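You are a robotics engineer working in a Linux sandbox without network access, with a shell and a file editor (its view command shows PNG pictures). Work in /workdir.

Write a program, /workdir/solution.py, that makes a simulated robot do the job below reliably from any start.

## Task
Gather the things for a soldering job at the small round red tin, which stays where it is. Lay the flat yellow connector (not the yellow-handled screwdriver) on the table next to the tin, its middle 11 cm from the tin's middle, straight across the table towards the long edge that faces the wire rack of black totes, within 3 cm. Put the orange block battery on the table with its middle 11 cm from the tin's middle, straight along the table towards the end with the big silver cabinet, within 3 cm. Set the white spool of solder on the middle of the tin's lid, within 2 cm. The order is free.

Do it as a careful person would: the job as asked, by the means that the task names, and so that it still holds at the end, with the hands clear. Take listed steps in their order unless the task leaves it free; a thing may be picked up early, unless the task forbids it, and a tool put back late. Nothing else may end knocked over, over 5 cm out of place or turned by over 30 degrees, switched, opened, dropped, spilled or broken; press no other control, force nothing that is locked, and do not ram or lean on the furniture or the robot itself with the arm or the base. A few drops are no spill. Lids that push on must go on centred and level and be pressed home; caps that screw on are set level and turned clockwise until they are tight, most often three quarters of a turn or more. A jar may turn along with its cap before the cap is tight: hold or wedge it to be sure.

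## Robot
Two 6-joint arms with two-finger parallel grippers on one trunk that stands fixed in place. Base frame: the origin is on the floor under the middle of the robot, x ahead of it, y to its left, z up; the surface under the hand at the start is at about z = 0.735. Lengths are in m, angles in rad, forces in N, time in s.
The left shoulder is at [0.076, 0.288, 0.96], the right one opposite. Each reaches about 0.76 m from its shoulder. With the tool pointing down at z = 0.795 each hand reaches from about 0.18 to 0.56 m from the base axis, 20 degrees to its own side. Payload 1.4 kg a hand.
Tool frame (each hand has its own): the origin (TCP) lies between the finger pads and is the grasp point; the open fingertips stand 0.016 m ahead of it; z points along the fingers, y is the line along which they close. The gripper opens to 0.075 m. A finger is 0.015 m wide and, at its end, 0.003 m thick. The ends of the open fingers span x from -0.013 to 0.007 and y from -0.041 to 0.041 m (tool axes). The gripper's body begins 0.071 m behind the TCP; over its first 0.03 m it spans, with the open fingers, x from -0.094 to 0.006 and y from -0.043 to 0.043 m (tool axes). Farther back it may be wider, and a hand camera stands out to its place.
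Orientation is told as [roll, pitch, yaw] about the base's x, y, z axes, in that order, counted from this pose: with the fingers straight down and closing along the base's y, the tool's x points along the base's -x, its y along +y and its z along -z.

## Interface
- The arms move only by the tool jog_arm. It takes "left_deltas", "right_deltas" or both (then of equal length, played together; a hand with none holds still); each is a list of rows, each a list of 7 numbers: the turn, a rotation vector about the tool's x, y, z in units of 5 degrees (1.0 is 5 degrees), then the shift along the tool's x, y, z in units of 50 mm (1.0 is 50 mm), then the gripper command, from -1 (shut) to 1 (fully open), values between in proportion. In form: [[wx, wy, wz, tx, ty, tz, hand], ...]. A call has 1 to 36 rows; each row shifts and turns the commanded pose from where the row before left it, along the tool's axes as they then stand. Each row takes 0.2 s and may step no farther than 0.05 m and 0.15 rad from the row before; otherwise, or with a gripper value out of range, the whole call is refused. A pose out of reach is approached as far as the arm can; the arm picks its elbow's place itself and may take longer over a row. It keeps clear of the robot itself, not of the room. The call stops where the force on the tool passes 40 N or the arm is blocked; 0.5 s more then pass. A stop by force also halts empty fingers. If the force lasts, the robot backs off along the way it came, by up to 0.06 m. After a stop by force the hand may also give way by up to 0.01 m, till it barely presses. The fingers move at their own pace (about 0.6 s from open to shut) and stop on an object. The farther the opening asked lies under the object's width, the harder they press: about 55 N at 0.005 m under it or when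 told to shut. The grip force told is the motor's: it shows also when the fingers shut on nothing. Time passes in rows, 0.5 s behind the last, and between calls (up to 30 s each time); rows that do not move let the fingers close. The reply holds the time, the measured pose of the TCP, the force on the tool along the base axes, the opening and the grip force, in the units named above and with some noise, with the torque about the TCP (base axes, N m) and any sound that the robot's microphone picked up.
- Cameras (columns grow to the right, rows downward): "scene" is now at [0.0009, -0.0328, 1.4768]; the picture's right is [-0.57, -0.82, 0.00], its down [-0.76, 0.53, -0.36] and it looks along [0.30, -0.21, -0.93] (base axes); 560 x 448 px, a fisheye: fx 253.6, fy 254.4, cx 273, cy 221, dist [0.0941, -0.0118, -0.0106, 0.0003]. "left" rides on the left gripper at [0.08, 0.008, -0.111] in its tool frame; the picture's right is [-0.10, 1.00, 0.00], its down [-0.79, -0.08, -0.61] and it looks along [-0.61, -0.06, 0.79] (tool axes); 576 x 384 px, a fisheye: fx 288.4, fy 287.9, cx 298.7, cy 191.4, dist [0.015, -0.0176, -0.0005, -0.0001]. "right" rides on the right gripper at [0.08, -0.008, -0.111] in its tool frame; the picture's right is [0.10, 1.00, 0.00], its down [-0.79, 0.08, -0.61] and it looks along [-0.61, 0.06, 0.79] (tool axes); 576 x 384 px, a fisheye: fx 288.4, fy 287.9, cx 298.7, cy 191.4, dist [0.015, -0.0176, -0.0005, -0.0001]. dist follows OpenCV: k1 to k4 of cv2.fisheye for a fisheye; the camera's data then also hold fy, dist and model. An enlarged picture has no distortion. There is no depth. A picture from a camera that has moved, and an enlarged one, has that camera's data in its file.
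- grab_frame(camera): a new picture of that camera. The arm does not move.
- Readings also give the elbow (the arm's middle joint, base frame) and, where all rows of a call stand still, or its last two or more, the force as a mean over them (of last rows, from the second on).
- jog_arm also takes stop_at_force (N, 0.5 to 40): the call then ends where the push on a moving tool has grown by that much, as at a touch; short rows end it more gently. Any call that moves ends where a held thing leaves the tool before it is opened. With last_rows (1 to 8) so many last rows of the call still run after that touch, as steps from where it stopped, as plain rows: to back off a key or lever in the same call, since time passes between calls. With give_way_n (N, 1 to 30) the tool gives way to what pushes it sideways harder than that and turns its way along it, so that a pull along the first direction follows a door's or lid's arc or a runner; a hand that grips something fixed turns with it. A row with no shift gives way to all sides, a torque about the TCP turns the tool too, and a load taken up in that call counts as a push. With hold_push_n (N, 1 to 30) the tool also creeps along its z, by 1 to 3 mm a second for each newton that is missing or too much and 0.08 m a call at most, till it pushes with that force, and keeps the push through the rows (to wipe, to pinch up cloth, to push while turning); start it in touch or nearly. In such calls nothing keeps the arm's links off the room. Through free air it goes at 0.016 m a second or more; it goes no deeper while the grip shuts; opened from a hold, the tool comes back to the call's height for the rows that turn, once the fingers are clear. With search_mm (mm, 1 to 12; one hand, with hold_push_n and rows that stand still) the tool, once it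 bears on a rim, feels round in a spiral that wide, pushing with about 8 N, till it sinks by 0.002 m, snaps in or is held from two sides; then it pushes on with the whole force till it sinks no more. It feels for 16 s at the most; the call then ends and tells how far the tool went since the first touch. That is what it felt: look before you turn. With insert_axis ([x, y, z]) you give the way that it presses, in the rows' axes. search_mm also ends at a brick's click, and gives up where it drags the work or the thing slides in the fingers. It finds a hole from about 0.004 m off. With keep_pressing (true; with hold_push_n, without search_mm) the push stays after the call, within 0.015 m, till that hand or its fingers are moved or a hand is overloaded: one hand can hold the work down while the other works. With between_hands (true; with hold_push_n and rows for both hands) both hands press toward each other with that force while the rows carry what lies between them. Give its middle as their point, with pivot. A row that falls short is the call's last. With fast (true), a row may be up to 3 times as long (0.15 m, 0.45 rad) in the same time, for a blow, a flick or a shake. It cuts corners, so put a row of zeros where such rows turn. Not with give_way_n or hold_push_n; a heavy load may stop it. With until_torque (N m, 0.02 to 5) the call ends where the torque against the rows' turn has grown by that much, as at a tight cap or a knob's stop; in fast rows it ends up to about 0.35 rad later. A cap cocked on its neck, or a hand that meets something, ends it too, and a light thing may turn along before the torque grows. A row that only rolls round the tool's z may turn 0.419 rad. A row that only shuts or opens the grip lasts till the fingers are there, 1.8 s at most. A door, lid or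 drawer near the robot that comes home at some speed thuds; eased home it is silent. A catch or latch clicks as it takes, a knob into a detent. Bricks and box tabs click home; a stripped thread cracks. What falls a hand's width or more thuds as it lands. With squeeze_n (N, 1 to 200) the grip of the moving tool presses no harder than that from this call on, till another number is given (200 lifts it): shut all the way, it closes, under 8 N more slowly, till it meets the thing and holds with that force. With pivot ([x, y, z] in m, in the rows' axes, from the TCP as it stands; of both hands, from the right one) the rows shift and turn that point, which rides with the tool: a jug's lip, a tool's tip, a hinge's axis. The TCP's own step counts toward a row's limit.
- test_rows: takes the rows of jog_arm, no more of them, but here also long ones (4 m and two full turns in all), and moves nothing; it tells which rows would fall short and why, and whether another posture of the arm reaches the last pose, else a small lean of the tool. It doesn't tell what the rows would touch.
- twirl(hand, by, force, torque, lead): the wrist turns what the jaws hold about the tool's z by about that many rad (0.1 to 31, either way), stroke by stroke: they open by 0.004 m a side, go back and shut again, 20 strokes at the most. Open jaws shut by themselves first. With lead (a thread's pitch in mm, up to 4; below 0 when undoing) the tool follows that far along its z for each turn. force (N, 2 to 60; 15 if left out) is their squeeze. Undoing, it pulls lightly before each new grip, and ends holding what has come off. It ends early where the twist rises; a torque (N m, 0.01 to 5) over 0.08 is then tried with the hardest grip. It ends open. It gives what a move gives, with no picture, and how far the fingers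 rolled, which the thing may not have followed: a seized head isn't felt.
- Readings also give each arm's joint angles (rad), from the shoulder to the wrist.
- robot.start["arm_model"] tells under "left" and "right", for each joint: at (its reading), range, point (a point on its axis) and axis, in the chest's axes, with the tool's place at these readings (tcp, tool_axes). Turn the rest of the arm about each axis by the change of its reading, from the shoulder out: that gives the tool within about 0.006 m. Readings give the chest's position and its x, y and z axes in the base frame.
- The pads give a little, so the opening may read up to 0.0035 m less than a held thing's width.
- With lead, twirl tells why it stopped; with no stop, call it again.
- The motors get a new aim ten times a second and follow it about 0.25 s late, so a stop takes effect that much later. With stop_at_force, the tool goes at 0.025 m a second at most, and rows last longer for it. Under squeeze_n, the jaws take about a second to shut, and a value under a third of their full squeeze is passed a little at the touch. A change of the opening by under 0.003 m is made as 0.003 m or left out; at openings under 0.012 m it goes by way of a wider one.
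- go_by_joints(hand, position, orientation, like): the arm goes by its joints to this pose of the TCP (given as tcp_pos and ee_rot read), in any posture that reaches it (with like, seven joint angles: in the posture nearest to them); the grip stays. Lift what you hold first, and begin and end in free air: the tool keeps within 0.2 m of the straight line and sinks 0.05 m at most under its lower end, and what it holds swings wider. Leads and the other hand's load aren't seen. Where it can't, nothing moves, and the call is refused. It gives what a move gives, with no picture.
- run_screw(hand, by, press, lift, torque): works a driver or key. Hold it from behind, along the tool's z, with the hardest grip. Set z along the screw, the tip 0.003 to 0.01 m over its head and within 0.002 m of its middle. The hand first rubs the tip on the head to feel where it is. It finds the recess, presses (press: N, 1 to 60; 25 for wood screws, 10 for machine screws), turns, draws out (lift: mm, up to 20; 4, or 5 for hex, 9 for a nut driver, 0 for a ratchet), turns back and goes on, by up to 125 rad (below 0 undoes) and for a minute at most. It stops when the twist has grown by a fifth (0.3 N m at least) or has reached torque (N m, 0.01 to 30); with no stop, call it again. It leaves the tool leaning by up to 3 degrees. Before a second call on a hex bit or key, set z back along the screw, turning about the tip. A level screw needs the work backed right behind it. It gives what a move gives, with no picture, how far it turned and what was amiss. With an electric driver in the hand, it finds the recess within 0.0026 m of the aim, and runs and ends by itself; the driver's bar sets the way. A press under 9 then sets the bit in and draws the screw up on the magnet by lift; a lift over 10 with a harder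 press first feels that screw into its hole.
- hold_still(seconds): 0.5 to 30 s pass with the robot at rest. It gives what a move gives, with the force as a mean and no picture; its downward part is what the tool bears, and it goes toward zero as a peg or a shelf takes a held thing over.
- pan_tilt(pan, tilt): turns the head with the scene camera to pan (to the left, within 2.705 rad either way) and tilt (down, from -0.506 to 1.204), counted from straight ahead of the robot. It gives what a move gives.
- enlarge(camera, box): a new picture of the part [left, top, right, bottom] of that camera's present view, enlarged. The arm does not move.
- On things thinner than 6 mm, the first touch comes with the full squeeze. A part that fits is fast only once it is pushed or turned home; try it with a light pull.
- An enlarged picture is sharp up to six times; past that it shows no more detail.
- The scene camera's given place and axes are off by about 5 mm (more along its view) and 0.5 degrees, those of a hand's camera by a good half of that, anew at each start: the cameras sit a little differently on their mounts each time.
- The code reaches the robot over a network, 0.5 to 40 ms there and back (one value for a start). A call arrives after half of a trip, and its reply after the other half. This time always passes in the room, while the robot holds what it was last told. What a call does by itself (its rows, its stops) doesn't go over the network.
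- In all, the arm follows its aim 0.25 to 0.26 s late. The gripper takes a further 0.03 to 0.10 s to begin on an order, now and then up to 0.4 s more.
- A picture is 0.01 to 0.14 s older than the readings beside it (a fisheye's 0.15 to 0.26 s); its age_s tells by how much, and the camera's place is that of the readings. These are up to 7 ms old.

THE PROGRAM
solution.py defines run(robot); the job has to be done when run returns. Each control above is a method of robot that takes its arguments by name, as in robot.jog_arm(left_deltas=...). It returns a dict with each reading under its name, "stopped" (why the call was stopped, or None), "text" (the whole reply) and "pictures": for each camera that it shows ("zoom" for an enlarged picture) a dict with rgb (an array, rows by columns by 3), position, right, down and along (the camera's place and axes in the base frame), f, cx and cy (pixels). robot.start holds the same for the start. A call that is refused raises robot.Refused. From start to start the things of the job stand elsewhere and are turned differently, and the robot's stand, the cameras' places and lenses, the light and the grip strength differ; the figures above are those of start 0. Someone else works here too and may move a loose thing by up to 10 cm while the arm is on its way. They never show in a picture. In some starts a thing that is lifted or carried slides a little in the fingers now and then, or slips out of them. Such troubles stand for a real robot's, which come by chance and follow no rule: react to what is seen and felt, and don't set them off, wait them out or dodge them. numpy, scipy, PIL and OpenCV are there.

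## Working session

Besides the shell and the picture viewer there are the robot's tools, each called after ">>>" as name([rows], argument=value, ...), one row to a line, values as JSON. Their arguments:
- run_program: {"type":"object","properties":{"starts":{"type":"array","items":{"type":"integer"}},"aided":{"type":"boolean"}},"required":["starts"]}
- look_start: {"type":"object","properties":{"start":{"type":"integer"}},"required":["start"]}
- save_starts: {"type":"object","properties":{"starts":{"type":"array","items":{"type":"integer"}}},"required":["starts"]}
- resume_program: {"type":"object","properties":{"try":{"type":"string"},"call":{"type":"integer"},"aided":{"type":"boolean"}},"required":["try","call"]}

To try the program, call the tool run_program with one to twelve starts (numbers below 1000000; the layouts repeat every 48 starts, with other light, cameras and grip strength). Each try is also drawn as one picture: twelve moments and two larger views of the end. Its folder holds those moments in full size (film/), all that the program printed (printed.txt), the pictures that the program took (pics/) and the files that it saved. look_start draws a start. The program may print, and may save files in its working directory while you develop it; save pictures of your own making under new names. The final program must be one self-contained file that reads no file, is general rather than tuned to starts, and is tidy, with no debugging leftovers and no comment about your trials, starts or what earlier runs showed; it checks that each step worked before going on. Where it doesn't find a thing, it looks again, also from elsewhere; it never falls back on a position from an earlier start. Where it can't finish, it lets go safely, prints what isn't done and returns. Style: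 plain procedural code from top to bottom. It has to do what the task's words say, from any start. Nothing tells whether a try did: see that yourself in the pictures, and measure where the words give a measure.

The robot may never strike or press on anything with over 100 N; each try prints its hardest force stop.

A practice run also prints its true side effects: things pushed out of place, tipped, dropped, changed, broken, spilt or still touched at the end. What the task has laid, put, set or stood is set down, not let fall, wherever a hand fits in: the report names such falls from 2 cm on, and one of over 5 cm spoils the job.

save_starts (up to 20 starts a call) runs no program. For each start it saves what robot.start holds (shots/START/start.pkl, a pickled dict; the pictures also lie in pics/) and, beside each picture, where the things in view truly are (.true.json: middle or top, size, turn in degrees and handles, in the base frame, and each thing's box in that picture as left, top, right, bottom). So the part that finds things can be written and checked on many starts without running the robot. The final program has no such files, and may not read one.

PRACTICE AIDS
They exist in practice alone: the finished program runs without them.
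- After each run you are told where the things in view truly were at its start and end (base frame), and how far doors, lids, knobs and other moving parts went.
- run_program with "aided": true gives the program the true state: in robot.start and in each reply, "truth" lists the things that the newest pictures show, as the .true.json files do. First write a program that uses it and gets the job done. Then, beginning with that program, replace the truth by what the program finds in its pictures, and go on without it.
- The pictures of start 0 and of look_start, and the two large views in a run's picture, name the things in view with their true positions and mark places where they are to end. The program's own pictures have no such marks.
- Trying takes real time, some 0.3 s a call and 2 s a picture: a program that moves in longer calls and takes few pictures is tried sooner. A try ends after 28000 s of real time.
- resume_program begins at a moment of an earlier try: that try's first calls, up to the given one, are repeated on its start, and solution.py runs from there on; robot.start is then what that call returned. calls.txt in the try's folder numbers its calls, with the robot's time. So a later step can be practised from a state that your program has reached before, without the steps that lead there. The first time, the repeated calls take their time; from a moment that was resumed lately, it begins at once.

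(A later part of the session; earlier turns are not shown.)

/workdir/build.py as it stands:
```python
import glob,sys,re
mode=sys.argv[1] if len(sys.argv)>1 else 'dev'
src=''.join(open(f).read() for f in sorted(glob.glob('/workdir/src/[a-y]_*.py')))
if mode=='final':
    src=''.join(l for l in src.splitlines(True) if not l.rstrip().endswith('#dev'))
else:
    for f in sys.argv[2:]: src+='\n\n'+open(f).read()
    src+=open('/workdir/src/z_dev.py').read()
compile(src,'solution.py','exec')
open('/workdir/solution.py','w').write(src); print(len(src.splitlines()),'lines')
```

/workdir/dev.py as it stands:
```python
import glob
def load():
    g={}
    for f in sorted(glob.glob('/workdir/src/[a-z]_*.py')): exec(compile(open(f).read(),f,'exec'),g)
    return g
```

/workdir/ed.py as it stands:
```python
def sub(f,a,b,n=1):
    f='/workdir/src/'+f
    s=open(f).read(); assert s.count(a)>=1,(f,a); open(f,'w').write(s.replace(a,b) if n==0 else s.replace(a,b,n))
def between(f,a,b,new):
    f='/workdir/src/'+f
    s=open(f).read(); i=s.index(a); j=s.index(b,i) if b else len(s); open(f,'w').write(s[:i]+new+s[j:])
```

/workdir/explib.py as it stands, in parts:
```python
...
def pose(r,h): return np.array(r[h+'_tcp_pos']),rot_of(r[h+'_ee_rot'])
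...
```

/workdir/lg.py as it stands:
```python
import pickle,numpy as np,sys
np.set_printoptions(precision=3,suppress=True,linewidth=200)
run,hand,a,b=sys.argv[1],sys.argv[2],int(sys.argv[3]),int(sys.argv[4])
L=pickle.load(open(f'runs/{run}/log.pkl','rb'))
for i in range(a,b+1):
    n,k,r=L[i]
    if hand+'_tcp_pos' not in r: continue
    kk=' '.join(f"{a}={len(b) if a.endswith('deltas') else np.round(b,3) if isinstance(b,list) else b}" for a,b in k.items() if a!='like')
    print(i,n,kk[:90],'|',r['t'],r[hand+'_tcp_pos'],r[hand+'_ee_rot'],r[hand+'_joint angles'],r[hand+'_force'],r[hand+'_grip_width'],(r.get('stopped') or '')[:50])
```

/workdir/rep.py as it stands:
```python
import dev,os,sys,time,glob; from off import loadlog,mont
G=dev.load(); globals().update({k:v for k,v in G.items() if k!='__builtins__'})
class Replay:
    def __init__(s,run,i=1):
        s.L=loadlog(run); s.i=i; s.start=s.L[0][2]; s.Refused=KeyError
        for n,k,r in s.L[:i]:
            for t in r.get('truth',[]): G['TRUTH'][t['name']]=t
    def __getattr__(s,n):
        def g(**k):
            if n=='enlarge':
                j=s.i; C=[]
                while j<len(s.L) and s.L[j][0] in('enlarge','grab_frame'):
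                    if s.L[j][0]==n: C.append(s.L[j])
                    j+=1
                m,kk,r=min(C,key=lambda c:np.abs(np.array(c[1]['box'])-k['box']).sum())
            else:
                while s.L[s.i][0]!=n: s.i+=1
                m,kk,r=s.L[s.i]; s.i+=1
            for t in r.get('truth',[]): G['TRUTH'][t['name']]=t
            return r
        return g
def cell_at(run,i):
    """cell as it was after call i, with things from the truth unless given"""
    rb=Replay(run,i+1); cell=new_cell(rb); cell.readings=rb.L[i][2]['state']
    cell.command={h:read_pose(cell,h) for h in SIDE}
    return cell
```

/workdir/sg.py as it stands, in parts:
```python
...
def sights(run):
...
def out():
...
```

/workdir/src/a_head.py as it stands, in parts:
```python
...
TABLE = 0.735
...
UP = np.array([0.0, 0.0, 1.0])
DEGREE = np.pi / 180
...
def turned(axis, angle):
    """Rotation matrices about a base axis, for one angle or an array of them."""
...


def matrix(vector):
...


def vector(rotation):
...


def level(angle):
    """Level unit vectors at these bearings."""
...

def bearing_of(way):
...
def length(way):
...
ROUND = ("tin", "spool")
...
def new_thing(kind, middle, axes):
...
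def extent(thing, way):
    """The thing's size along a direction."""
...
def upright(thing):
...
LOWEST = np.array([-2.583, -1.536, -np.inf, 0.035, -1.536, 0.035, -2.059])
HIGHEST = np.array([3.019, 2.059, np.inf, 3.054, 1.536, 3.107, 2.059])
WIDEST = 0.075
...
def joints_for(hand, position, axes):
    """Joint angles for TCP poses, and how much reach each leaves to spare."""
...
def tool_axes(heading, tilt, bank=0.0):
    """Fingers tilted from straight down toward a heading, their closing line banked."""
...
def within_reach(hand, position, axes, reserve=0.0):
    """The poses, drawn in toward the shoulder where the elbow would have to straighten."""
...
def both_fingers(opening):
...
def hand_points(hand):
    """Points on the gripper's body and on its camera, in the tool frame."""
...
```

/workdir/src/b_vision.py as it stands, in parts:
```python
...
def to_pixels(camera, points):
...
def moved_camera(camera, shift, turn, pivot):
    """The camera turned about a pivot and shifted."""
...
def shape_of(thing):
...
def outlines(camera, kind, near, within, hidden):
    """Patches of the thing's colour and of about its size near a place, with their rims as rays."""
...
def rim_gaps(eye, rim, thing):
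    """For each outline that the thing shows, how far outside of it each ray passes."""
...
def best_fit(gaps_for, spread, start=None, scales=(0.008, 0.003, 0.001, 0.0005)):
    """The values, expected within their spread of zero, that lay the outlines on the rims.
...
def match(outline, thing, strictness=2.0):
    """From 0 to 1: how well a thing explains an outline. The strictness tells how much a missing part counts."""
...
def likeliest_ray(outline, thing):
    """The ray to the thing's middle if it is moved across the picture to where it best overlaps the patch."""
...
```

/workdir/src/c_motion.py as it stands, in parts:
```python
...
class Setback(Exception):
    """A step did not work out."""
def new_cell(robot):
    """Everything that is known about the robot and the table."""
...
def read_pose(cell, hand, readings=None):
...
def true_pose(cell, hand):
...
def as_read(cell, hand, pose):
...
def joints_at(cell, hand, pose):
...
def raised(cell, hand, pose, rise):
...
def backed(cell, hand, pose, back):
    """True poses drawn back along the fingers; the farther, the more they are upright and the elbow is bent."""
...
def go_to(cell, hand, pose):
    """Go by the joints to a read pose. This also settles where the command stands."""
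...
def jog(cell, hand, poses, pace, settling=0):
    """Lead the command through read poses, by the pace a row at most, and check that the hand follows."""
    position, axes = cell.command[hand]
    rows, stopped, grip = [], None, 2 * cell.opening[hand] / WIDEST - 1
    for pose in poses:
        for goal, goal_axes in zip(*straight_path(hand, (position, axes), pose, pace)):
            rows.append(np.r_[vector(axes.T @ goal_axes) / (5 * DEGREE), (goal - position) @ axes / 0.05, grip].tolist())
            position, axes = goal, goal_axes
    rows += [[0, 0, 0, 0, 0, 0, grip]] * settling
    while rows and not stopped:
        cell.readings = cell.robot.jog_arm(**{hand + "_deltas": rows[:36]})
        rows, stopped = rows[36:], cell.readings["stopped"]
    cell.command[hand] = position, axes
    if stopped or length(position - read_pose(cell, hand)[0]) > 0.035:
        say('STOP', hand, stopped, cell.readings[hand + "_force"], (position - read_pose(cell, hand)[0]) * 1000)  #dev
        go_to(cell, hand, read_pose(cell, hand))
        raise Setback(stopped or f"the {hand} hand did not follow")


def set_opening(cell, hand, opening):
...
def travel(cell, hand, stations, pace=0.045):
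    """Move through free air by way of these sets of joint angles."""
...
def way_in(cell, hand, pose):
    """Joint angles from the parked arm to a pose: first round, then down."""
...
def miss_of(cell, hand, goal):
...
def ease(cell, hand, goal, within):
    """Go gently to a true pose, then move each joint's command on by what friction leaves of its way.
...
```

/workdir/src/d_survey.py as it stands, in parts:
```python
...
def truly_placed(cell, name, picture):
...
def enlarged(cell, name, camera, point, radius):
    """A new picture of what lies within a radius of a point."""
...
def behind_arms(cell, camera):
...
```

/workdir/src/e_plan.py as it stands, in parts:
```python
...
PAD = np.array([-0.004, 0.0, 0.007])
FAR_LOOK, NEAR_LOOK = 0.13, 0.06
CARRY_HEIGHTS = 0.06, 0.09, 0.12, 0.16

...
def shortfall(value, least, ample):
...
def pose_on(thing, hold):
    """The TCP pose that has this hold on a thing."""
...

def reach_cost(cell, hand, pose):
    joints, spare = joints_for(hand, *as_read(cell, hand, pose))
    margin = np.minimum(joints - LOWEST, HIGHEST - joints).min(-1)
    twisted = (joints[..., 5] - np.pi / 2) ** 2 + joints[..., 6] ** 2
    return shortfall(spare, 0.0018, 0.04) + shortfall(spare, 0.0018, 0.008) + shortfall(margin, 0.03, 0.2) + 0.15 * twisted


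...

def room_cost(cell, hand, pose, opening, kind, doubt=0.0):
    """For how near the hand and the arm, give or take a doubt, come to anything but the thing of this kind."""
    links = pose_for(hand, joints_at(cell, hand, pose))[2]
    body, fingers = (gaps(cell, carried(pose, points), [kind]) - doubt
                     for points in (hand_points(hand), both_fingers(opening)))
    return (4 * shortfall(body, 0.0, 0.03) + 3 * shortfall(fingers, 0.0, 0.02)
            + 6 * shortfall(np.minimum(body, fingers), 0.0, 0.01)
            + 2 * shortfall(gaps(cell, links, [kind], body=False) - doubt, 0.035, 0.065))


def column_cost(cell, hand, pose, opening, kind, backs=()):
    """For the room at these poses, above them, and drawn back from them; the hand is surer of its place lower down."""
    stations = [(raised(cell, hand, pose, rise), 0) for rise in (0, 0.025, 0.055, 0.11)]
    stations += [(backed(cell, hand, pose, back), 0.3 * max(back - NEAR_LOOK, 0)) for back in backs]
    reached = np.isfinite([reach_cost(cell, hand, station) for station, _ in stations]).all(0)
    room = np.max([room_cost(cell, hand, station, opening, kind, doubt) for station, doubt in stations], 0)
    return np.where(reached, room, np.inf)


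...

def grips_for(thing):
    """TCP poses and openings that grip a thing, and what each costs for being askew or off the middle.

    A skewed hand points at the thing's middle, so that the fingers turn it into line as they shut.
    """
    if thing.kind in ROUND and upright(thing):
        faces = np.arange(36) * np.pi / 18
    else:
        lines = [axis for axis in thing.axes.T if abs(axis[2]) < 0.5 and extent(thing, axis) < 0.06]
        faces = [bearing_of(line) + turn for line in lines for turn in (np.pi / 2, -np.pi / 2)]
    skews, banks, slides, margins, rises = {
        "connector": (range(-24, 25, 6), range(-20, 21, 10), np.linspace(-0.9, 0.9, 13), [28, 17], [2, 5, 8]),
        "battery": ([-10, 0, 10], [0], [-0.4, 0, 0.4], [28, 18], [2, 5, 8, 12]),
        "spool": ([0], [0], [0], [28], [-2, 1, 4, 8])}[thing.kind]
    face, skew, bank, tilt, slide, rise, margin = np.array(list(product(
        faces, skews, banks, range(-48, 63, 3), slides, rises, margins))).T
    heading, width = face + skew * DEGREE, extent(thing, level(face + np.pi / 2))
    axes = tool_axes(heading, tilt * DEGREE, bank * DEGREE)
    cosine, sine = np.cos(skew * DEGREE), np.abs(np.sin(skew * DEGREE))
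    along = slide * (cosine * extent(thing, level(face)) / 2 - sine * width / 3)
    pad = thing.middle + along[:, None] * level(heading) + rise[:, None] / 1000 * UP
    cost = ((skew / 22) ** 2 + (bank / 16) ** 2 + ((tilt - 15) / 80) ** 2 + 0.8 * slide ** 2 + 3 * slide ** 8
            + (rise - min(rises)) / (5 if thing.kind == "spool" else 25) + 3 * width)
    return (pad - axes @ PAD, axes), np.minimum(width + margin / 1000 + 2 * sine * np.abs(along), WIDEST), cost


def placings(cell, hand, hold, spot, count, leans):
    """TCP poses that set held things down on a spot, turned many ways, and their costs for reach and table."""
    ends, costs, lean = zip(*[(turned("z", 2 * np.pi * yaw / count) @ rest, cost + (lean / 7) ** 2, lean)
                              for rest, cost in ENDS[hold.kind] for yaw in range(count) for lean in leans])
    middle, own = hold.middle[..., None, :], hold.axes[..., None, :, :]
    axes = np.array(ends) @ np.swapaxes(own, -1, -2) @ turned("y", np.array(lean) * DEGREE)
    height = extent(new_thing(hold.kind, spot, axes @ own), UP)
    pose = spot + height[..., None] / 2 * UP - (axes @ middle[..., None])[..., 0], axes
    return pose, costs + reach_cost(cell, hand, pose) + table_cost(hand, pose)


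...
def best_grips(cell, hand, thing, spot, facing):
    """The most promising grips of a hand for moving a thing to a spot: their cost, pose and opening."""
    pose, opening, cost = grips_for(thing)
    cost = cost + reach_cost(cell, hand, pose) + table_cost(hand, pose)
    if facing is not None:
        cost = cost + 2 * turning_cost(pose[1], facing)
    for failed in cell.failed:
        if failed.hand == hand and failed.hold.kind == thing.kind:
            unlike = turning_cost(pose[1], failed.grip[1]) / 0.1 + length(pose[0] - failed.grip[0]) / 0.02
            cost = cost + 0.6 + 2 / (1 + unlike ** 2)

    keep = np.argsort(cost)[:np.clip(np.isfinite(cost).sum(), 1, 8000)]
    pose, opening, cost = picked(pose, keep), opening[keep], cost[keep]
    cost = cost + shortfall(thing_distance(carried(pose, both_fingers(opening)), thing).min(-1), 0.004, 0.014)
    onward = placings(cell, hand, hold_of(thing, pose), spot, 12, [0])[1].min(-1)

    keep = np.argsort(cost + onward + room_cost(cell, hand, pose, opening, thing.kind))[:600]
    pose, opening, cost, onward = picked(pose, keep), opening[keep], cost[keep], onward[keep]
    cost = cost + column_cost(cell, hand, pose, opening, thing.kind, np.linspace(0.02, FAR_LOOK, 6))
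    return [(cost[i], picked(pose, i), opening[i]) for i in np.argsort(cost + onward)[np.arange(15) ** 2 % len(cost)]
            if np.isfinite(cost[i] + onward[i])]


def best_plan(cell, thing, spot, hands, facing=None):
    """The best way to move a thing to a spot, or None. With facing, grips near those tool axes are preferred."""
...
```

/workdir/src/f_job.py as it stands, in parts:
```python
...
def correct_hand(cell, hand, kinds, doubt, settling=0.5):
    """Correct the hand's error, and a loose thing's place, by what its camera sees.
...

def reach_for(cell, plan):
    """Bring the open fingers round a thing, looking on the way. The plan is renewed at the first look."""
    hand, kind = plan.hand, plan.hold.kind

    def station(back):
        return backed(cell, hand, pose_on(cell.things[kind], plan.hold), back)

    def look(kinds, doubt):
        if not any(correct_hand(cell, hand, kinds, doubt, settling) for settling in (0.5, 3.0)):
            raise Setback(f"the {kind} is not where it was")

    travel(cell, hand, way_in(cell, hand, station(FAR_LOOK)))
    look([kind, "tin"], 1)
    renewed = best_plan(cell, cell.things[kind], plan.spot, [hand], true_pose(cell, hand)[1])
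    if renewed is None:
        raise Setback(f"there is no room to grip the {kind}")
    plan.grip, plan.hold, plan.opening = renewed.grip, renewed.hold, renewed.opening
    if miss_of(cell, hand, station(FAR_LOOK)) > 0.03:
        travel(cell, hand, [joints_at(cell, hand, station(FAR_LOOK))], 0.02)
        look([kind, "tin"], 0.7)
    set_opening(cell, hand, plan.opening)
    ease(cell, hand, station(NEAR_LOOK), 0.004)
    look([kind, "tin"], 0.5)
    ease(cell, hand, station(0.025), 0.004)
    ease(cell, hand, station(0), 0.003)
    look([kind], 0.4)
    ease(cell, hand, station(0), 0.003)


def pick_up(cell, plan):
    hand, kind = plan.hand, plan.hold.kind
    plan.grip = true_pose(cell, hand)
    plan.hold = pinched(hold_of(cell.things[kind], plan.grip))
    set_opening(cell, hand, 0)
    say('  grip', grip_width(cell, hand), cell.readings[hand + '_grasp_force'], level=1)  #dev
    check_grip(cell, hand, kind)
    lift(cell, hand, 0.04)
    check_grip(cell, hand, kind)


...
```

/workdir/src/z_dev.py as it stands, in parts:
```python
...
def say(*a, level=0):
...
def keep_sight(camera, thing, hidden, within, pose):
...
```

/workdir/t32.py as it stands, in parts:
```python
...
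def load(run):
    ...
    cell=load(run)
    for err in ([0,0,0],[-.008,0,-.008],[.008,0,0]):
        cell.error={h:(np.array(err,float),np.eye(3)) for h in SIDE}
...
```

```bash
cd /workdir && cat > t42.py <<'E'
# true hand pose from each sight of the (unmoved) connector
from sg import *
np.set_printoptions(precision=1,suppress=True,linewidth=200)
run,hand=sys.argv[1:3]; x,y,yaw=map(float,sys.argv[3:6]); upto=int(sys.argv[6])
L=pickle.load(open(f'runs/{run}/log.pkl','rb'))
ax=turned('z',(yaw+90)*DEGREE); th=new_thing('connector',[x,y,0.746],ax)
seen=set()
for s in sights('runs/'+run):
    if s.thing.kind!='connector' or s.i in seen or s.i>upto: continue
    seen.add(s.i)
    r=[l[2] for l in L[:s.i] if hand+'_tcp_pos' in l[2]][-1]
    read=read_pose(None,hand,r)
    hid=s.hidden if len(sys.argv)>7 else np.zeros_like(s.hidden)
    best=None
    for ol in outlines(s.camera,'connector',s.thing.middle,0.05,hid):
        def cam(v): return moved_camera(ol.camera,v[:3],matrix(v[3:]),s.pose[0])
        off=s.thing.middle-ol.camera['position']
        st=np.r_[th.middle-s.thing.middle+off-length(off)*likeliest_ray(ol,s.thing),0,0,0]
        v=best_fit(lambda v:[rim_gaps(cam(v)['position'],ol.rim@matrix(v[3:]).T,th)],[.03]*3+[4*DEGREE]*3,st)
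        o2=SimpleNamespace(**{**vars(ol),'rim':ol.rim@matrix(v[3:]).T,'camera':cam(v)})
        sc=match(o2,th); res=np.abs(rim_gaps(cam(v)['position'],o2.rim,th)).mean()
        if best is None or sc>best[0]: best=sc,v,res
    if best:
        sc,v,res=best
        print(s.i,'score %.2f res %.2f'%(sc,res*1000),'true-read',(s.pose[0]+v[:3]-read[0])*1000,vector(matrix(v[3:])@s.pose[1]@read[1].T)/DEGREE,'| believed rel',(s.thing.middle-s.pose[0])*1000,'true rel',(th.middle-s.pose[0]-v[:3])*1000,np.round(r[hand+'_joint angles'],2).tolist())
E
python t42.py 038_start191 left 0.7606 0.1191 -104 263
```

```text
165 score 1.00 res 0.08 true-read [-6.2 -1.8  9.4] [ 1.8 -3.4 -1.3] | believed rel [ 119.3  -50.9 -123.6] true rel [ 121.9  -65.  -133. ] [0.19, 1.06, 0.0, 0.71, 0.81, 1.46, -0.41]
250 score 1.00 res 0.08 true-read [-5.1  1.1 10.3] [ 1.5 -3.  -1.5] | believed rel [ 118.1  -61.3 -126.3] true rel [ 119.6  -78.3 -136.6] [0.16, 1.05, 0.0, 0.73, 0.81, 1.39, -0.53]
253 score 0.84 res 0.89 true-read [-6.3 -3.3  8.5] [ 2.7 -3.9 -1. ] | believed rel [ 126.8  -53.5 -123.1] true rel [ 124.6  -55.9 -122.8] [0.18, 1.08, 0.0, 0.72, 0.8, 1.4, -0.38]
257 score 0.97 res 0.17 true-read [-11.3  -1.4  11.9] [ 3.  -3.2 -1. ] | believed rel [ 74.  -35.4 -49.6] true rel [ 77.4 -40.1 -52.7] [0.19, 1.29, 0.0, 0.67, 0.46, 1.38, -0.34]
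262 score 0.92 res 0.39 true-read [-28.8  10.6  11.5] [ 2.  -3.6 -4. ] | believed rel [ 34.8 -20.2 -11.2] true rel [ 51.5 -34.7 -11.3] [0.19, 1.61, 0.0, 0.29, 0.35, 1.35, -0.3]
```

```bash
cd /workdir && ls runs/042_start191/pics runs/042_start191/film; python - <<'E'
from sg import *
s=[s for s in sights('runs/038_start191') if s.i==262][0]
im=s.camera['rgb'].copy(); print(im.shape,s.camera['f'])
for ol in outlines(s.camera,'connector',s.thing.middle,0.05,np.zeros_like(s.hidden)):
    for p in to_pixels(ol.camera, ol.camera['position'] + ol.rim): cv2.circle(im, tuple(map(int, p.round())), 1, (0, 255, 0), -1)
for part in shape_of(s.thing):
    cv2.polylines(im,[cv2.convexHull(to_pixels(s.camera,part).round().astype(np.int32))],True,(255,0,255),1)
fs=sorted(glob.glob('runs/042_start191/pics/*.png'))
a=cv2.resize(im[...,::-1],(700,700)); b=cv2.resize(cv2.imread(fs[-1]),(700,700))
cv2.imwrite('pics/a.jpg',np.hstack([a,b]))
E
```

```text
runs/042_start191/film:
00_0s.png
01_27s.png
02_50s.png
03_84s.png
04_102s.png
05_121s.png
06_176s.png
07_214s.png
08_251s.png
09_326s.png
10_404s.png
11_445s.png

runs/042_start191/pics:
296_left.json
296_left.png
297_scene.json
297_scene.png
298_zoom.json
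298_zoom.png
(576, 576, 3) 636.1
```

View /workdir/pics/a.jpg

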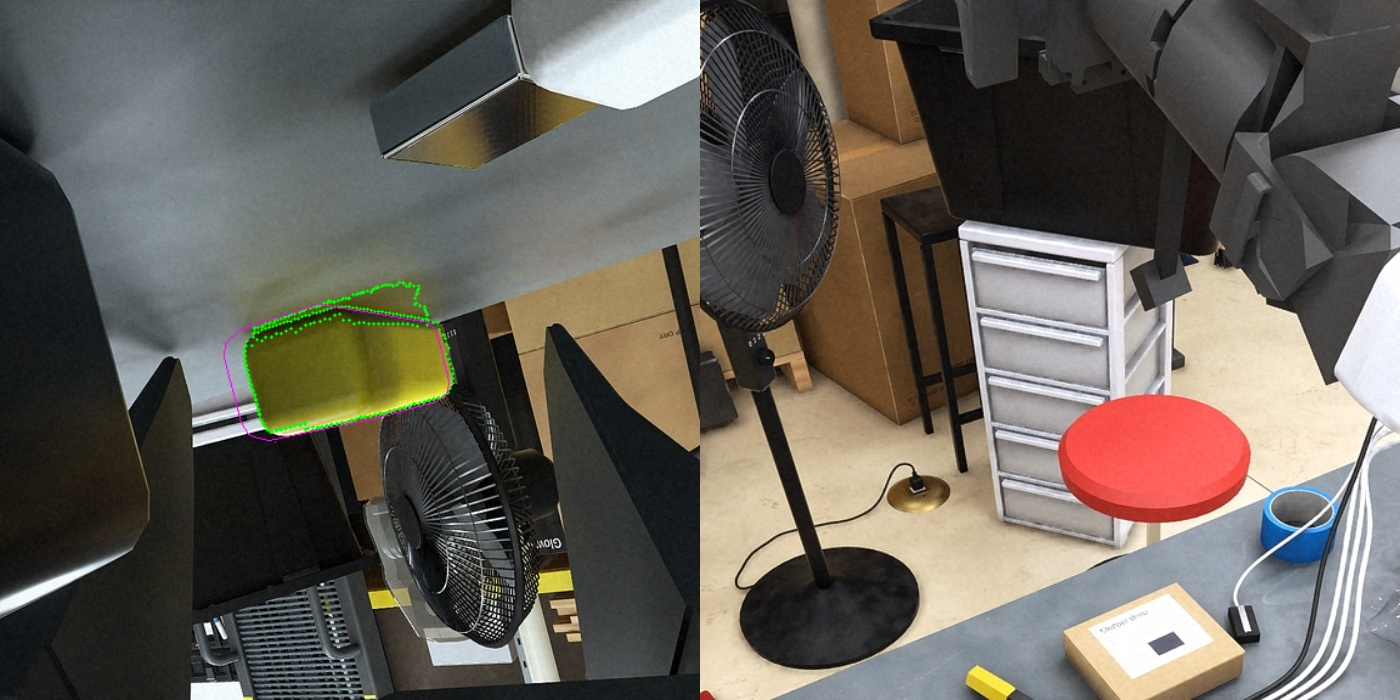

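```bash
cd /workdir && grep -n "plan connector\|  grip\|held at" runs/038_start165/notes.txt runs/038_start124/notes.txt | cut -c1-190 | cut -d: -f3-; python t42.py 038_start165 left 0.7586 0.0891 -104 400 | cut -c1-200; python t42.py 038_start124 right 0.7076 -0.0399 -104 400 | cut -c1-200; grep -A12 "thermocouple" shots/21/pics/*scene.true.json | head -30 | tr -d '\n '
```

```text
[49] plan connector left cost 7.1 (place 2.1) [717.   95.4 755.3] head -26 tilt 51 bank 0 pad [-25.2   5.4   8. ] open 65 gaps [16.2 42.9 16.1] spare 5 -> [498
[63]   grip 0.016 54.3
[66]   held at [459.9  14.1 783.5] yaw 24   0.97
[71]   held at [ 404.9 -165.6  846.4] yaw 19   0.99
[113] plan connector left cost 7.8 (place 0.7) [717.7  95.7 755.3] head -26 tilt 51 bank 0 pad [-25.2   5.4   8. ] open 65 gaps [10.6 42.9 16.1] spare 5 -> [49
[116] plan connector left cost 9.1 (place 0.8) [720.4  96.6 755.3] head -28 tilt 51 bank 10 pad [-25.2   5.4   8. ] open 65 gaps [ 8.4 36.8 15.2] spare 5 -> [5
[130]   grip 0.0254 54.2
[133]   held at [748.2  83.3 772. ] yaw -20   0.65
[138]   held at [517.2 -60.6 824.3] yaw -62   0.42
[192]   grip 0.0546 53.8
[195]   held at [ 348.2 -252.9  781.9] yaw 2   0.83
[200]   held at [400.3 -57.3 853.1] yaw 0   0.82
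[41] plan connector right cost 5.4 (place 0.7) [692.5 -47.7 755.7] head 4 tilt 48 bank 10 pad [4.6 1.5 8. ] open 57 gaps [14.  20.2 20.1] spare 8 -> [ 509.5 -1
[56]   grip 0.0163 54.9
[59]   held at [485.1  42.1 779.8] yaw 31   0.97
[65]   held at [ 391.7 -215.8  847.6] yaw 31   0.97
[105] plan connector right cost 5.7 (place 0.8) [692.6 -47.4 755.7] head -2 tilt 48 bank 10 pad [5.  1.1 8. ] open 56 gaps [11.9 15.7 20.1] spare 5 -> [ 509.6 
[108] plan connector right cost 9.2 (place 0.9) [690.  -47.5 755.3] head 2 tilt 51 bank 10 pad [0. 0. 8.] open 54 gaps [ 7.7 13.9 12.5] spare 4 -> [ 504.5 -108
[119]   grip 0.025 54.9
[122]   held at [691.7 -50.2 767.8] yaw -16   0.4
[126]   held at [ 513.8 -104.6  827.6] yaw 16   0.76
[184]   grip 0.055 55.4
[187]   held at [ 257.3 -183.5  767.1] yaw 0   0.68
[192]   held at [ 395.5 -102.4  842.9] yaw 0   0.4
116 score 1.00 res 0.08 true-read [-3.9  3.9 -4.2] [0.5 2.5 1.5] | believed rel [ 120.8  -52.  -126. ] true rel [ 135.3  -47.7 -121.8] [0.27, 1.04, 0.0, 0.75, 0.79, 1.48, -0.15]
120 score 1.00 res 0.24 true-read [-4.4  6.  -8.5] [0.3 1.8 1.4] | believed rel [ 70.5 -32.  -54. ] true rel [ 72.8 -29.3 -49.7] [0.3, 1.24, 0.0, 0.73, 0.39, 1.54, -0.25]
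128 score 0.83 res 0.44 true-read [ 4.   1.3 -9.8] [-0.9  2.4  3.3] | believed rel [ 28.4 -14.5 -12.6] true rel [21.9 -7.6 -9.5] [0.3, 1.48, 0.0, 0.52, 0.19, 1.54, -0.24]
133 score 0.29 res 3.08 true-read [ -2.9   3.7 -35. ] [-2.3  2.1  1.3] | believed rel [ 30.6 -11.1 -12.4] true rel [ 45.6 -15.8  -6.8] [0.3, 1.35, 0.0, 0.65, 0.26, 1.52, -0.26]
138 score 0.00 res 653.95 true-read [-3.7 -1.7 -9.7] [ 1.7  2.5 -0.7] | believed rel [ 19.5 -36.   -9.7] true rel [262.9 104.3 -89.4] [0.52, 0.7, 0.0, 1.59, 0.14, 1.1, -0.5]
108 score 0.56 res 1.70 true-read [-2.3  2.7  1.6] [-0.6 -1.2  2.7] | believed rel [  96.5   18.1 -129.2] true rel [ 111.1   22.7 -130.8] [0.42, 1.05, 0.0, 0.72, 0.86, 1.72, 0.49]
112 score 0.01 res 3.61 true-read [-5.   4.4  2.2] [-1.1 -1.3  0.5] | believed rel [ 49.1   8.5 -51.5] true rel [ 51.4  10.8 -51.9] [0.4, 1.28, 0.0, 0.64, 0.51, 1.72, 0.42]
122 score 0.00 res 1.15 true-read [ 79.9  22.4 -46.6] [-0.2 -2.4  1.9] | believed rel [ 7.7  0.3 -8.3] true rel [-68.7 -12.2  18.3] [0.39, 1.41, 0.0, 0.56, 0.33, 1.75, 0.38]
126 score 0.19 res 7.81 true-read [ 77.   16.6 -38.5] [-2.4  2.5  0.8] | believed rel [ 6.7  2.4 -8.8] true rel [115.2  51.9 -53.5] [0.35, 0.52, 0.0, 1.94, -0.12, 1.49, 0.18]
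{"time_s":0.0,"things":[{"name":"thermocoupleconnector","centre":[0.763,0.088,0.746],"size":[0.026,0.083,0.022],"yaw":-104.0,"tilt":0,"foot_top_z":[0.735,0.757],"box":[294,124,307,139]},{"name":"worktable","top":[0.59,-0.15,0.735],"size":[2.1,0.45],"yaw":-90.0,"box":[64,123,578,388]},{"name":"blockbattery","centre":[0.468,0.024,0.759],"size":[0.026,0.017,0.048],"yaw":-160.0,"tilt":0,"foot_top_z":[0.735,0.783],"box":[301,187,308,200]},{"name":"solderspool","centre":[0.355,-0.245,0.75],"size":[0.058,0.058,0.031],"yaw":-107.0,"tilt":0,"foot_top_z":[0.735,0.766],"box":[369,234,389,254]},{"name":"fluxtinlid","centre":[0.41,-0.05,0.788],"size":[0.055,0.054,0.012],"yaw":-90.0,"tilt":0,"foot_top_z":[0.782,0.794],"box":[316,202,333,219]},{"name":"fluxtin","centre":[0.41,-0.05,0.763],"size":[0.05,0.05,0.056],"yaw":-90.0,"tilt":0,"foot_top_z":[0.735,0.791],"box":[314,210,331,225]},{"name":"rubbergrommet","centre":[0.379,0.325,0.738],"size":[0.022,0.022,0.006],"yaw":-90.0,"tilt":0,"foot_top_z":[0.735,0.741]},{"name":"dataplug","centre":[0.526,0.285,0.739],"size":[0.014,0.038,0.008],"yaw":-90.0,"tilt":0,"foot_top_z":[0.735,0.743]},{"name":"poweradapter","centre":[0.606,0.102,0.749],"size":[0.078,0.042,0.028],"yaw":60.0,"tilt":0,"foot_top_z":[0.735,0.763],"box":[278,153,298,168]},{"name":"spliceconnector","centre":[0.325,0.37,0.74],"size":[0.018,0.012,0.011],"yaw":-70.0,"tilt":0,"foot_top_z":[0.735,0.746]},{"name":"usbcable","centre":[0.461,0.375,0.737],"corners":[[0.655,0.177,0.738],[0.412,0.627,0.738],[0.412,0.627,0.738],[0.655,0.177,0.738]],"top_z":0.738,"box":[180,171,239,197]},{"name":"steppermotor","centre":[0.63,-0.005,0.764],"size":[0.035,0.035,0.058],"yaw":-80.0,"tilt":0,"foot_top_z":[0.735,0.793],"box":[314,152,325,166]},{"name":"usbplug","centre":[0.658,0.16,0.738],"size":[0.034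,0.014,0.007],"yaw":-80.0,"tilt":0,"foot_top_z":[0.735,0.742]},{"name":"motorconnector","centre":[0.525,-0.264,0.745],"size":[0.062,0.052,0.02],"yaw":-90.0,"tilt":0,"foot_top_z":[0.735,0.755],"box":[382,193,388,208]},{"name":"laptoplid","centre":[0.408,0.517,0.871],"handles":[[0.373,0.518,0.984]],"moves":"turns","axis":[-0.05,-1.0,0.0],"pivot":[0.444,0.515,0.758],"now":107.0,"shut_open":[0.0,135.0],"box":[104,134,214,189]},{"name":"blowerrotor","centre":[0.225,0.492,1.144],"moves":"turns","axis":[0.0,0.0,1.0],"pivot":[0.225,0.492,1.128],"now":0.0,"shut_open":[0.0,360.0],"box":[53,129,95,170]}]}
```

```bash
cd /workdir && cat > x_sing.py <<'E'
def run(robot):
    cell = new_cell(robot); hand = 'left'
    cell.opening[hand] = 0.072
    th = new_thing('connector', [0.7606, 0.1191, 0.746], turned('z', -14 * DEGREE))
    cell.error[hand] = np.array([-0.008, 0, 0.011]), matrix(np.array([2.5, -3.3, -1.0]) * DEGREE)
    def look():
        cell.readings = robot.hold_still(seconds=3)
        p = robot.grab_frame(camera=hand)['pictures'][hand]
        close = enlarged(cell, hand, truly_placed(cell, hand, p), th.middle, 0.07)
        keep_sight(close, th, behind_arms(cell, close), 0.03, true_pose(cell, hand))
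    look()
    p, R = read_pose(cell, hand)
    for up, back in ((0.008, 0.002), (0.02, 0.003), (0.04, 0.004), (0.07, 0.005), (0.03, 0.02), (0.012, 0.02), (0.003, 0.02)):
        go_to(cell, hand, (p + up * UP - back * level(-0.2), R)); look()
E
python build.py dev x_sing.py
```

```text
1719 lines
```

>>> resume_program(try="038_start191", call=260)

```text
start 191: the program ran to its end; ended at 478 s after 31 calls; force stops 0; side effects: none; picture: runs/043_start191/film.png
truly, at the start (base frame, m): thermocouple connector middle [0.765, 0.118, 0.746], turned -104.0 degrees; work table top [0.59, -0.1, 0.735], turned -90.0 degrees; block battery middle [0.504, 0.082, 0.759], turned 8.0 degrees; solder spool middle [0.213, -0.099, 0.75], turned 116.0 degrees; flux tin lid middle [0.41, 0.0, 0.788], turned -90.0 degrees; flux tin middle [0.41, 0.0, 0.763], turned -90.0 degrees; motor connector middle [0.525, -0.214, 0.745], turned -90.0 degrees; rubber grommet middle [0.379, 0.375, 0.738], turned -90.0 degrees; splice connector middle [0.325, 0.42, 0.74], turned -70.0 degrees; data plug middle [0.526, 0.335, 0.739], turned -90.0 degrees; power adapter middle [0.606, 0.152, 0.749], turned 60.0 degrees; usb cable middle [0.461, 0.425, 0.737]; stepper motor middle [0.63, 0.045, 0.764], turned -80.0 degrees; usb plug middle [0.658, 0.21, 0.738], turned -80.0 degrees
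truly, at the end (base frame, m): thermocouple connector middle [0.765, 0.118, 0.746], turned -104.0 degrees; work table top [0.59, -0.1, 0.735], turned -90.0 degrees; block battery middle [0.403, -0.109, 0.759], turned -64.0 degrees; solder spool middle [0.213, -0.099, 0.75], turned 116.0 degrees; flux tin lid middle [0.41, 0.0, 0.788], turned -91.0 degrees; usb plug middle [0.658, 0.21, 0.738], turned -80.0 degrees; power adapter middle [0.606, 0.152, 0.749], turned 60.0 degrees; stepper motor middle [0.63, 0.045, 0.764], turned -80.0 degrees; data plug middle [0.526, 0.335, 0.739], turned -90.0 degrees; flux tin middle [0.41, 0.0, 0.763], turned -91.0 degrees; usb cable middle [0.461, 0.425, 0.737]; motor connector middle [0.525, -0.214, 0.745], turned -90.0 degrees; screwdriver middle [0.639, -0.303, 0.747], turned -160.0 degrees; laptop middle [0.563, 0.558, 0.744], turned -93.0 degrees
```

```bash
cd /workdir && python t42.py 043_start191 left 0.7606 0.1191 -104 400 | cut -c1-200; python lg.py 043_start191 left 0 30 | grep hold | cut -c1-150
```

```text
4 score 0.77 res 0.99 true-read [-20.2  -0.1  13.1] [ 3.7 -2.9 -0.7] | believed rel [ 30.7 -24.  -10.9] true rel [ 42.9 -23.9 -13. ] [0.19, 1.61, 0.0, 0.3, 0.35, 1.35, -0.3]
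8 score 0.74 res 0.79 true-read [-19.1  -4.5  11.7] [ 1.8 -5.2  1. ] | believed rel [ 30.8 -24.8 -23.3] true rel [ 41.9 -20.3 -24. ] [0.19, 1.51, 0.0, 0.45, 0.28, 1.35, -0.3]
12 score 0.73 res 0.67 true-read [-16.1  -4.7  11.1] [ 2.  -5.1  0.9] | believed rel [ 35.1 -25.5 -25. ] true rel [ 43.2 -20.8 -25.1] [0.19, 1.48, 0.0, 0.5, 0.27, 1.35, -0.3]
16 score 0.99 res 0.19 true-read [-17.9  -1.3   9.7] [ 2.7 -4.1 -0.4] | believed rel [ 39.5 -26.3 -34.4] true rel [ 49.4 -25.  -33.1] [0.19, 1.43, 0.0, 0.54, 0.3, 1.35, -0.3]
20 score 1.00 res 0.09 true-read [-15.7  -1.9  10.5] [ 2.2 -3.4 -0.3] | believed rel [ 37.5 -25.9 -69.8] true rel [ 45.2 -24.  -69.3] [0.19, 1.37, 0.0, 0.54, 0.35, 1.35, -0.3]
24 score 1.00 res 0.15 true-read [-12.7  -2.9  11. ] [ 1.9 -4.   0.1] | believed rel [ 47.9 -28.1 -51.5] true rel [ 52.6 -25.2 -51.5] [0.19, 1.27, 0.0, 0.83, 0.13, 1.35, -0.3]
28 score 0.77 res 0.65 true-read [-9.  -6.4 10.3] [ 0.9 -5.6  1.3] | believed rel [ 52.7 -29.  -24.8] true rel [ 53.7 -22.6 -24.1] [0.19, 1.32, 0.0, 0.82, 0.12, 1.35, -0.3]
32 score 0.85 res 0.57 true-read [ -5.1 -10.5   9.7] [ 1.4 -5.4  2.2] | believed rel [ 51.3 -28.7 -18.6] true rel [ 48.4 -18.2 -17.3] [0.19, 1.34, 0.0, 0.81, 0.1, 1.35, -0.3]
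1 hold_still seconds=3 | 448.0 [0.7379, 0.1431, 0.7459] [0.164, -0.904, -0.677] [0.194, 1.606, 0.0, 0.295, 0.346, 1.354, -0.298] [1.7, -0.5, 0.5] 0.07
5 hold_still seconds=3 | 452.4 [0.7378, 0.1439, 0.7583] [0.173, -0.913, -0.683] [0.194, 1.51, 0.0, 0.45, 0.276, 1.354, -0.298] [-9.5, 1.8, 2.4] 0.0718
9 hold_still seconds=3 | 456.7 [0.7335, 0.1446, 0.76] [0.161, -0.899, -0.672] [0.194, 1.475, 0.0, 0.503, 0.274, 1.354, -0.298] [-6.9, 2.3, -0.6] 0.071
13 hold_still seconds=3 | 461.0 [0.7291, 0.1454, 0.7694] [0.147, -0.882, -0.662] [0.194, 1.433, 0.0, 0.539, 0.298, 1.354, -0.298] [-1.7, 0.1, -2.4] 0.
17 hold_still seconds=3 | 465.3 [0.7311, 0.145, 0.8048] [0.155, -0.894, -0.67] [0.194, 1.37, 0.0, 0.536, 0.353, 1.354, -0.298] [-0.3, 0.3, -1.4] 0.071
21 hold_still seconds=3 | 469.8 [0.7207, 0.1472, 0.7865] [0.178, -0.92, -0.688] [0.194, 1.272, 0.0, 0.829, 0.127, 1.354, -0.298] [-13.2, 3.7, 2.3] 0.0
25 hold_still seconds=3 | 474.1 [0.7159, 0.1481, 0.7598] [0.157, -0.895, -0.67] [0.194, 1.319, 0.0, 0.82, 0.115, 1.354, -0.298] [-6.7, 0.7, 0.2] 0.071
29 hold_still seconds=3 | 478.4 [0.7173, 0.1478, 0.7536] [0.161, -0.899, -0.674] [0.194, 1.339, 0.0, 0.812, 0.099, 1.354, -0.298] [-6.2, 1.3, 2.1] 0.0
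```

```bash
cd /workdir && cp -r src src_before_far && cat > e1.py <<'E'
from ed import *
sub('e_plan.py','FAR_LOOK, NEAR_LOOK = 0.13, 0.06\n','FAR_LOOK, NEAR_LOOK, LAST_LOOK = 0.13, 0.065, 0.03\nSTRETCHED = 0.01\n')
between('e_plan.py','def reach_cost','def room_cost','''def spare_reach(cell, hand, pose):
    return joints_for(hand, *as_read(cell, hand, pose))[1]


def reach_cost(cell, hand, pose):
    """For joints near the end of their range, and for a stretched arm, which swings."""
    joints, spare = joints_for(hand, *as_read(cell, hand, pose))
    margin = np.minimum(joints - LOWEST, HIGHEST - joints).min(-1)
    twisted = (joints[..., 5] - np.pi / 2) ** 2 + joints[..., 6] ** 2
    return (shortfall(spare, 0.0018, 0.04) + 5 * shortfall(spare, 0.0018, STRETCHED)
            + shortfall(margin, 0.03, 0.2) + 0.15 * twisted)


def heights_of(hand, pose, opening):
    """How high the hand's body and its lower fingertip are over the table."""
    position, axes = pose
    body, tips = ((axes[..., 2, :] @ points.T).min(-1) + position[..., 2] - TABLE
                  for points in (hand_points(hand), both_fingers(0.0)))
    return body, tips - opening / 2 * np.abs(axes[..., 2, 1])


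def table_cost(hand, pose, opening=0.045):
    body, tips = heights_of(hand, pose, opening)
    return 3 * shortfall(body, -0.0001, 0.022) + 0.5 * shortfall(tips, -0.0001, 0.007)


''')
sub('e_plan.py','''stations = [(raised(cell, hand, pose, rise), 0) for rise in (0, 0.025, 0.055, 0.11)]''','''stations = [(raised(cell, hand, pose, rise), 0) for rise in (0, LAST_LOOK, NEAR_LOOK, 0.11)]''')
between('e_plan.py','def grips_for','def placings','''def grips_for(hand, thing):
    """TCP poses and openings that grip a thing, and what each costs for being askew, shallow or off the middle.

    A skewed hand points at the thing's middle, so that the fingers turn it into line as they shut.
    """
    if thing.kind in ROUND and upright(thing):
        faces = np.arange(36) * np.pi / 18
    else:
        lines = [axis for axis in thing.axes.T if abs(axis[2]) < 0.5 and extent(thing, axis) < 0.06]
        faces = [bearing_of(line) + turn for line in lines for turn in (np.pi / 2, -np.pi / 2)]
    skews, banks, slides, margins, rises = {
        "connector": (range(-24, 25, 6), range(-21, 22, 7), np.linspace(-0.9, 0.9, 13), [28, 17], [2, 6]),
        "battery": ([-10, 0, 10], [0], [-0.4, 0, 0.4], [28, 18], [2, 5, 8, 12]),
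        "spool": ([0], [0], [0], [28], [-2, 1, 4, 8])}[thing.kind]
    face, skew, bank, tilt, slide, rise, margin = (values.ravel() for values in np.meshgrid(
        faces, skews, banks, np.r_[-48:45:3, 45:63:1.5], slides, rises, margins))
    heading, width = face + skew * DEGREE, extent(thing, level(face + np.pi / 2))
    axes = tool_axes(heading, tilt * DEGREE, bank * DEGREE)
    cosine, sine = np.cos(skew * DEGREE), np.abs(np.sin(skew * DEGREE))
    along = slide * (cosine * extent(thing, level(face)) / 2 - sine * width / 3)
    opening = np.minimum(width + margin / 1000 + 2 * sine * np.abs(along), WIDEST)
    position = thing.middle + along[:, None] * level(heading) + rise[:, None] / 1000 * UP - axes @ PAD
    position[:, 2] -= np.minimum(*heights_of(hand, (position, axes), opening)).clip(max=0)
    bite = thing.middle[2] + extent(thing, UP) / 2 - TABLE - heights_of(hand, (position, axes), -width)[1]
    cost = ((skew / 22) ** 2 * (1 + 3 * slide ** 2) + (bank / 16) ** 2 + ((tilt - 15) / 80) ** 2
            + 0.5 * slide ** 2 + 15 * np.abs(slide) ** 5 + 6 * shortfall(bite, 0.006, 0.015)
            + (rise - min(rises)) / (5 if thing.kind == "spool" else 25) + 3 * width)
    return (position, axes), opening, cost


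''')
sub('e_plan.py','''    pose, opening, cost = grips_for(thing)
    cost = cost + reach_cost(cell, hand, pose) + table_cost(hand, pose)''','''    pose, opening, cost = grips_for(hand, thing)
    cost = cost + reach_cost(cell, hand, pose) + table_cost(hand, pose, opening)''')
sub('e_plan.py','np.linspace(0.02, FAR_LOOK, 6))','np.linspace(NEAR_LOOK + 0.02, FAR_LOOK, 3))')
E
cat ed.py; python e1.py; sed -i 's/for err in (\[0,0,0\],\[-.008,0,-.008\],\[.008,0,0\])/for err in ([0,0,0],[-.012,0,0],[-.008,0,-.008],[.008,0,0])/' t32.py; python t32.py 035_start143 020_start69 020_start76 020_start54 020_start62
```

```text
def sub(f,a,b,n=1):
    f='/workdir/src/'+f
    s=open(f).read(); assert s.count(a)>=1,(f,a); open(f,'w').write(s.replace(a,b) if n==0 else s.replace(a,b,n))
def between(f,a,b,new):
    f='/workdir/src/'+f
    s=open(f).read(); i=s.index(a); j=s.index(b,i) if b else len(s); open(f,'w').write(s[:i]+new+s[j:])
143 [0, 0, 0] left cost 18.0 (place 2.7) [745.8 136.8 756.9] head -32 tilt 55 bank 14 pad [-23.2   7.5  10.2] open 69 gaps [ 7.4 39.8  4.6] spare 8  2s
143 [-0.012, 0, 0] left cost 25.3 (place 2.6) [745.8 136.9 760.5] head -32 tilt 58 bank 14 pad [-23.2   7.5  14.3] open 69 gaps [ 8.3 38.6  0. ] spare 4  2s
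143 [-0.008, 0, -0.008] left cost 21.6 (place 2.9) [745.8 136.9 756.6] head -32 tilt 57 bank 14 pad [-23.2   7.5  10.2] open 69 gaps [ 7.3 38.7  0.2] spare 4  2s
143 [0.008, 0, 0] left cost 15.1 (place 2.7) [749.9 134.3 756.2] head -32 tilt 57 bank 7 pad [-18.6   6.    9.8] open 66 gaps [ 5.6 44.8  0. ] spare 9  3s
t69 [0, 0, 0] left cost 15.0 (place 3.0) [740.7 109.5 756.2] head -26 tilt 57 bank 7 pad [-25.2   5.4   9.8] open 65 gaps [15.3 34.1  0. ] spare 7  2s
t69 [-0.012, 0, 0] left cost 25.1 (place 3.7) [740.7 109.5 760.5] head -26 tilt 59 bank 14 pad [-25.2   5.4  14.3] open 65 gaps [15.9 30.   0. ] spare 2  2s
t69 [-0.008, 0, -0.008] left cost 20.1 (place 2.6) [740.7 109.6 760.5] head -26 tilt 58 bank 7 pad [-25.2   5.4  14.2] open 65 gaps [15.6 35.5  0. ] spare 4  2s
t69 [0.008, 0, 0] left cost 11.9 (place 3.0) [745.3 107.3 756.2] head -26 tilt 57 bank 7 pad [-20.2   4.3   9.8] open 63 gaps [12.1 38.2  0. ] spare 9  3s
t76 [0, 0, 0] right cost 9.7 (place 0.8) [693.2 -40.  757.1] head 10 tilt 48 bank 14 pad [-8.3 -3.7  9.5] open 61 gaps [ 7.8 18.9 20.1] spare 7  4s
t76 [-0.012, 0, 0] right cost 14.3 (place 0.8) [693.1 -39.9 756.7] head 10 tilt 51 bank 14 pad [-8.3 -3.7  9.4] open 61 gaps [ 4.4 16.1 12.5] spare 5  4s
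t76 [-0.008, 0, -0.008] right cost 12.3 (place 0.8) [693.1 -39.9 756.7] head 10 tilt 51 bank 14 pad [-8.3 -3.7  9.4] open 61 gaps [ 4.4 16.1 12.5] spare 9  4s
t76 [0.008, 0, 0] right cost 7.8 (place 0.8) [707.  -36.8 756.1] head -2 tilt 51 bank 14 pad [5.  1.1 8.8] open 56 gaps [ 9.5 12.8 11.9] spare 9  5s
t54 [0, 0, 0] right cost 7.9 (place 0.8) [698.7 -39.5 756.4] head 5 tilt 50 bank 14 pad [-4.6 -1.5  8.9] open 57 gaps [11.1 15.8 15.8] spare 7  4s
t54 [-0.012, 0, 0] right cost 11.5 (place 0.9) [684.1 -40.8 757.5] head 5 tilt 50 bank 14 pad [-18.6  -6.   10. ] open 66 gaps [ 6.7 13.6 16.8] spare 10  4s
t54 [-0.008, 0, -0.008] right cost 10.3 (place 0.9) [688.9 -40.4 757.1] head 5 tilt 50 bank 14 pad [-13.9  -4.5   9.7] open 63 gaps [ 6.5 12.9 16.5] spare 9  4s
t54 [0.008, 0, 0] right cost 6.5 (place 0.7) [698.7 -39.6 756.6] head 5 tilt 48 bank 14 pad [-4.6 -1.5  9. ] open 57 gaps [12.6 17.6 19.5] spare 10  6s
t62 [0, 0, 0] left cost 6.9 (place 0.8) [680.1  18.4 756.5] head -8 tilt 48 bank -14 pad [-10.7  -1.1   8.9] open 56 gaps [10.5 10.  19.4] spare 11  5s
t62 [-0.012, 0, 0] left cost 8.9 (place 0.8) [680.   18.3 756.1] head -8 tilt 51 bank -14 pad [-10.7  -1.1   8.8] open 56 gaps [ 7.7  8.  11.9] spare 9  4s
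t62 [-0.008, 0, -0.008] left cost 7.9 (place 0.8) [680.1  18.3 756.3] head -8 tilt 50 bank -14 pad [-10.7  -1.1   8.8] open 56 gaps [ 9.   9.  15.7] spare 9  4s
t62 [0.008, 0, 0] left cost 5.8 (place 0.7) [690.8  16.8 756.3] head -8 tilt 48 bank -14 pad [0.  0.  8.6] open 54 gaps [13.3 16.1 19.2] spare 8  5s
```

```bash
cd /workdir && cat > e2.py <<'E'
from ed import *
between('f_job.py','def reach_for','def pick_up','''def grip_pose(cell, plan):
    return pose_on(cell.things[plan.hold.kind], plan.hold)


def look_at(cell, plan, doubt):
    kind = plan.hold.kind
    if not any(correct_hand(cell, plan.hand, [kind, "tin"], doubt, settling) for settling in (0.5, 3.0)):
        raise Setback(f"the {kind} is not where it was")


def renew(cell, plan):
    """Plan the grip anew with what the hand's camera has shown."""
    renewed = best_plan(cell, cell.things[plan.hold.kind], plan.spot, [plan.hand], true_pose(cell, plan.hand)[1])
    if renewed is None:
        raise Setback(f"there is no room to grip the {plan.hold.kind}")
    plan.grip, plan.hold, plan.opening = renewed.grip, renewed.hold, renewed.opening


def hover(cell, plan):
    """Bring the open fingers over a thing, looking on the way.

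    The hand's error changes as the arm stretches, so a grip that proves to be too far out is planned anew.
    """
    hand = plan.hand

    def far():
        return backed(cell, hand, grip_pose(cell, plan), FAR_LOOK)

    def near():
        return raised(cell, hand, grip_pose(cell, plan), NEAR_LOOK)

    travel(cell, hand, way_in(cell, hand, far()))
    look_at(cell, plan, 1)
    renew(cell, plan)
    if miss_of(cell, hand, far()) > 0.03:
        travel(cell, hand, [joints_at(cell, hand, far())], 0.02)
        look_at(cell, plan, 0.7)
    ease(cell, hand, near(), 0.005)
    look_at(cell, plan, 0.7)
    if spare_reach(cell, hand, grip_pose(cell, plan)) < STRETCHED:
        retreat = far()
        renew(cell, plan)
        if miss_of(cell, hand, near()) > 0.03:
            travel(cell, hand, [joints_at(cell, hand, pose) for pose in (retreat, far(), near())], 0.02)
            look_at(cell, plan, 0.7)
    set_opening(cell, hand, plan.opening)
    ease(cell, hand, raised(cell, hand, grip_pose(cell, plan), LAST_LOOK), 0.004)
    look_at(cell, plan, 0.4)


def lower_round(cell, plan):
    """Lower the open fingers round a thing. A stretched arm swings, so its hand is rested lightly on the table."""
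    hand, pose = plan.hand, grip_pose(cell, plan)
    height = min(heights_of(hand, pose, plan.opening))
    ease(cell, hand, raised(cell, hand, pose, 0.012), 0.004)
    if spare_reach(cell, hand, pose) > 1.5 * STRETCHED or height > 0.01:
        ease(cell, hand, pose, 0.003)
    else:
        position, axes = cell.command[hand]
        jog(cell, hand, [within_reach(hand, position - (0.02 + height) * UP, axes)], 0.003, settling=3)
    say('  lowered', (true_pose(cell, hand)[0] - pose[0]) * 1000, 'height', height * 1000, 'spare', spare_reach(cell, hand, pose) * 1000, cell.readings[hand + "_force"], level=1)  #dev


''')
sub('f_job.py','''        reach_for(cell, plan)
''','''        hover(cell, plan)
        lower_round(cell, plan)
''')
sub('c_motion.py','''    if stopped or length(position - read_pose(cell, hand)[0]) > 0.035:
''','''    behind = length(position - read_pose(cell, hand)[0])
    if stopped or behind > 0.035:
''')
sub('c_motion.py','''        raise Setback(stopped or f"the {hand} hand did not follow")
''','''        # Friction alone can make a stretched arm count as blocked just short of its aim.
        if behind > 0.025 or "blocked" not in stopped:
            raise Setback(stopped or f"the {hand} hand did not follow")
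''')
E
python e2.py; python build.py dev; cat > nt2.sh <<'E'
#!/bin/bash
# the connector's part of a run
awk '/plan connector/{on=1} /plan battery|plan spool/{on=0} on' runs/$1/notes.txt | grep -v "   down\|warp\|  off \|  hold \|saw tin\|both\|find scene" | cut -c1-${2:-165}
E
chmod +x nt2.sh
```

```text
1758 lines
```

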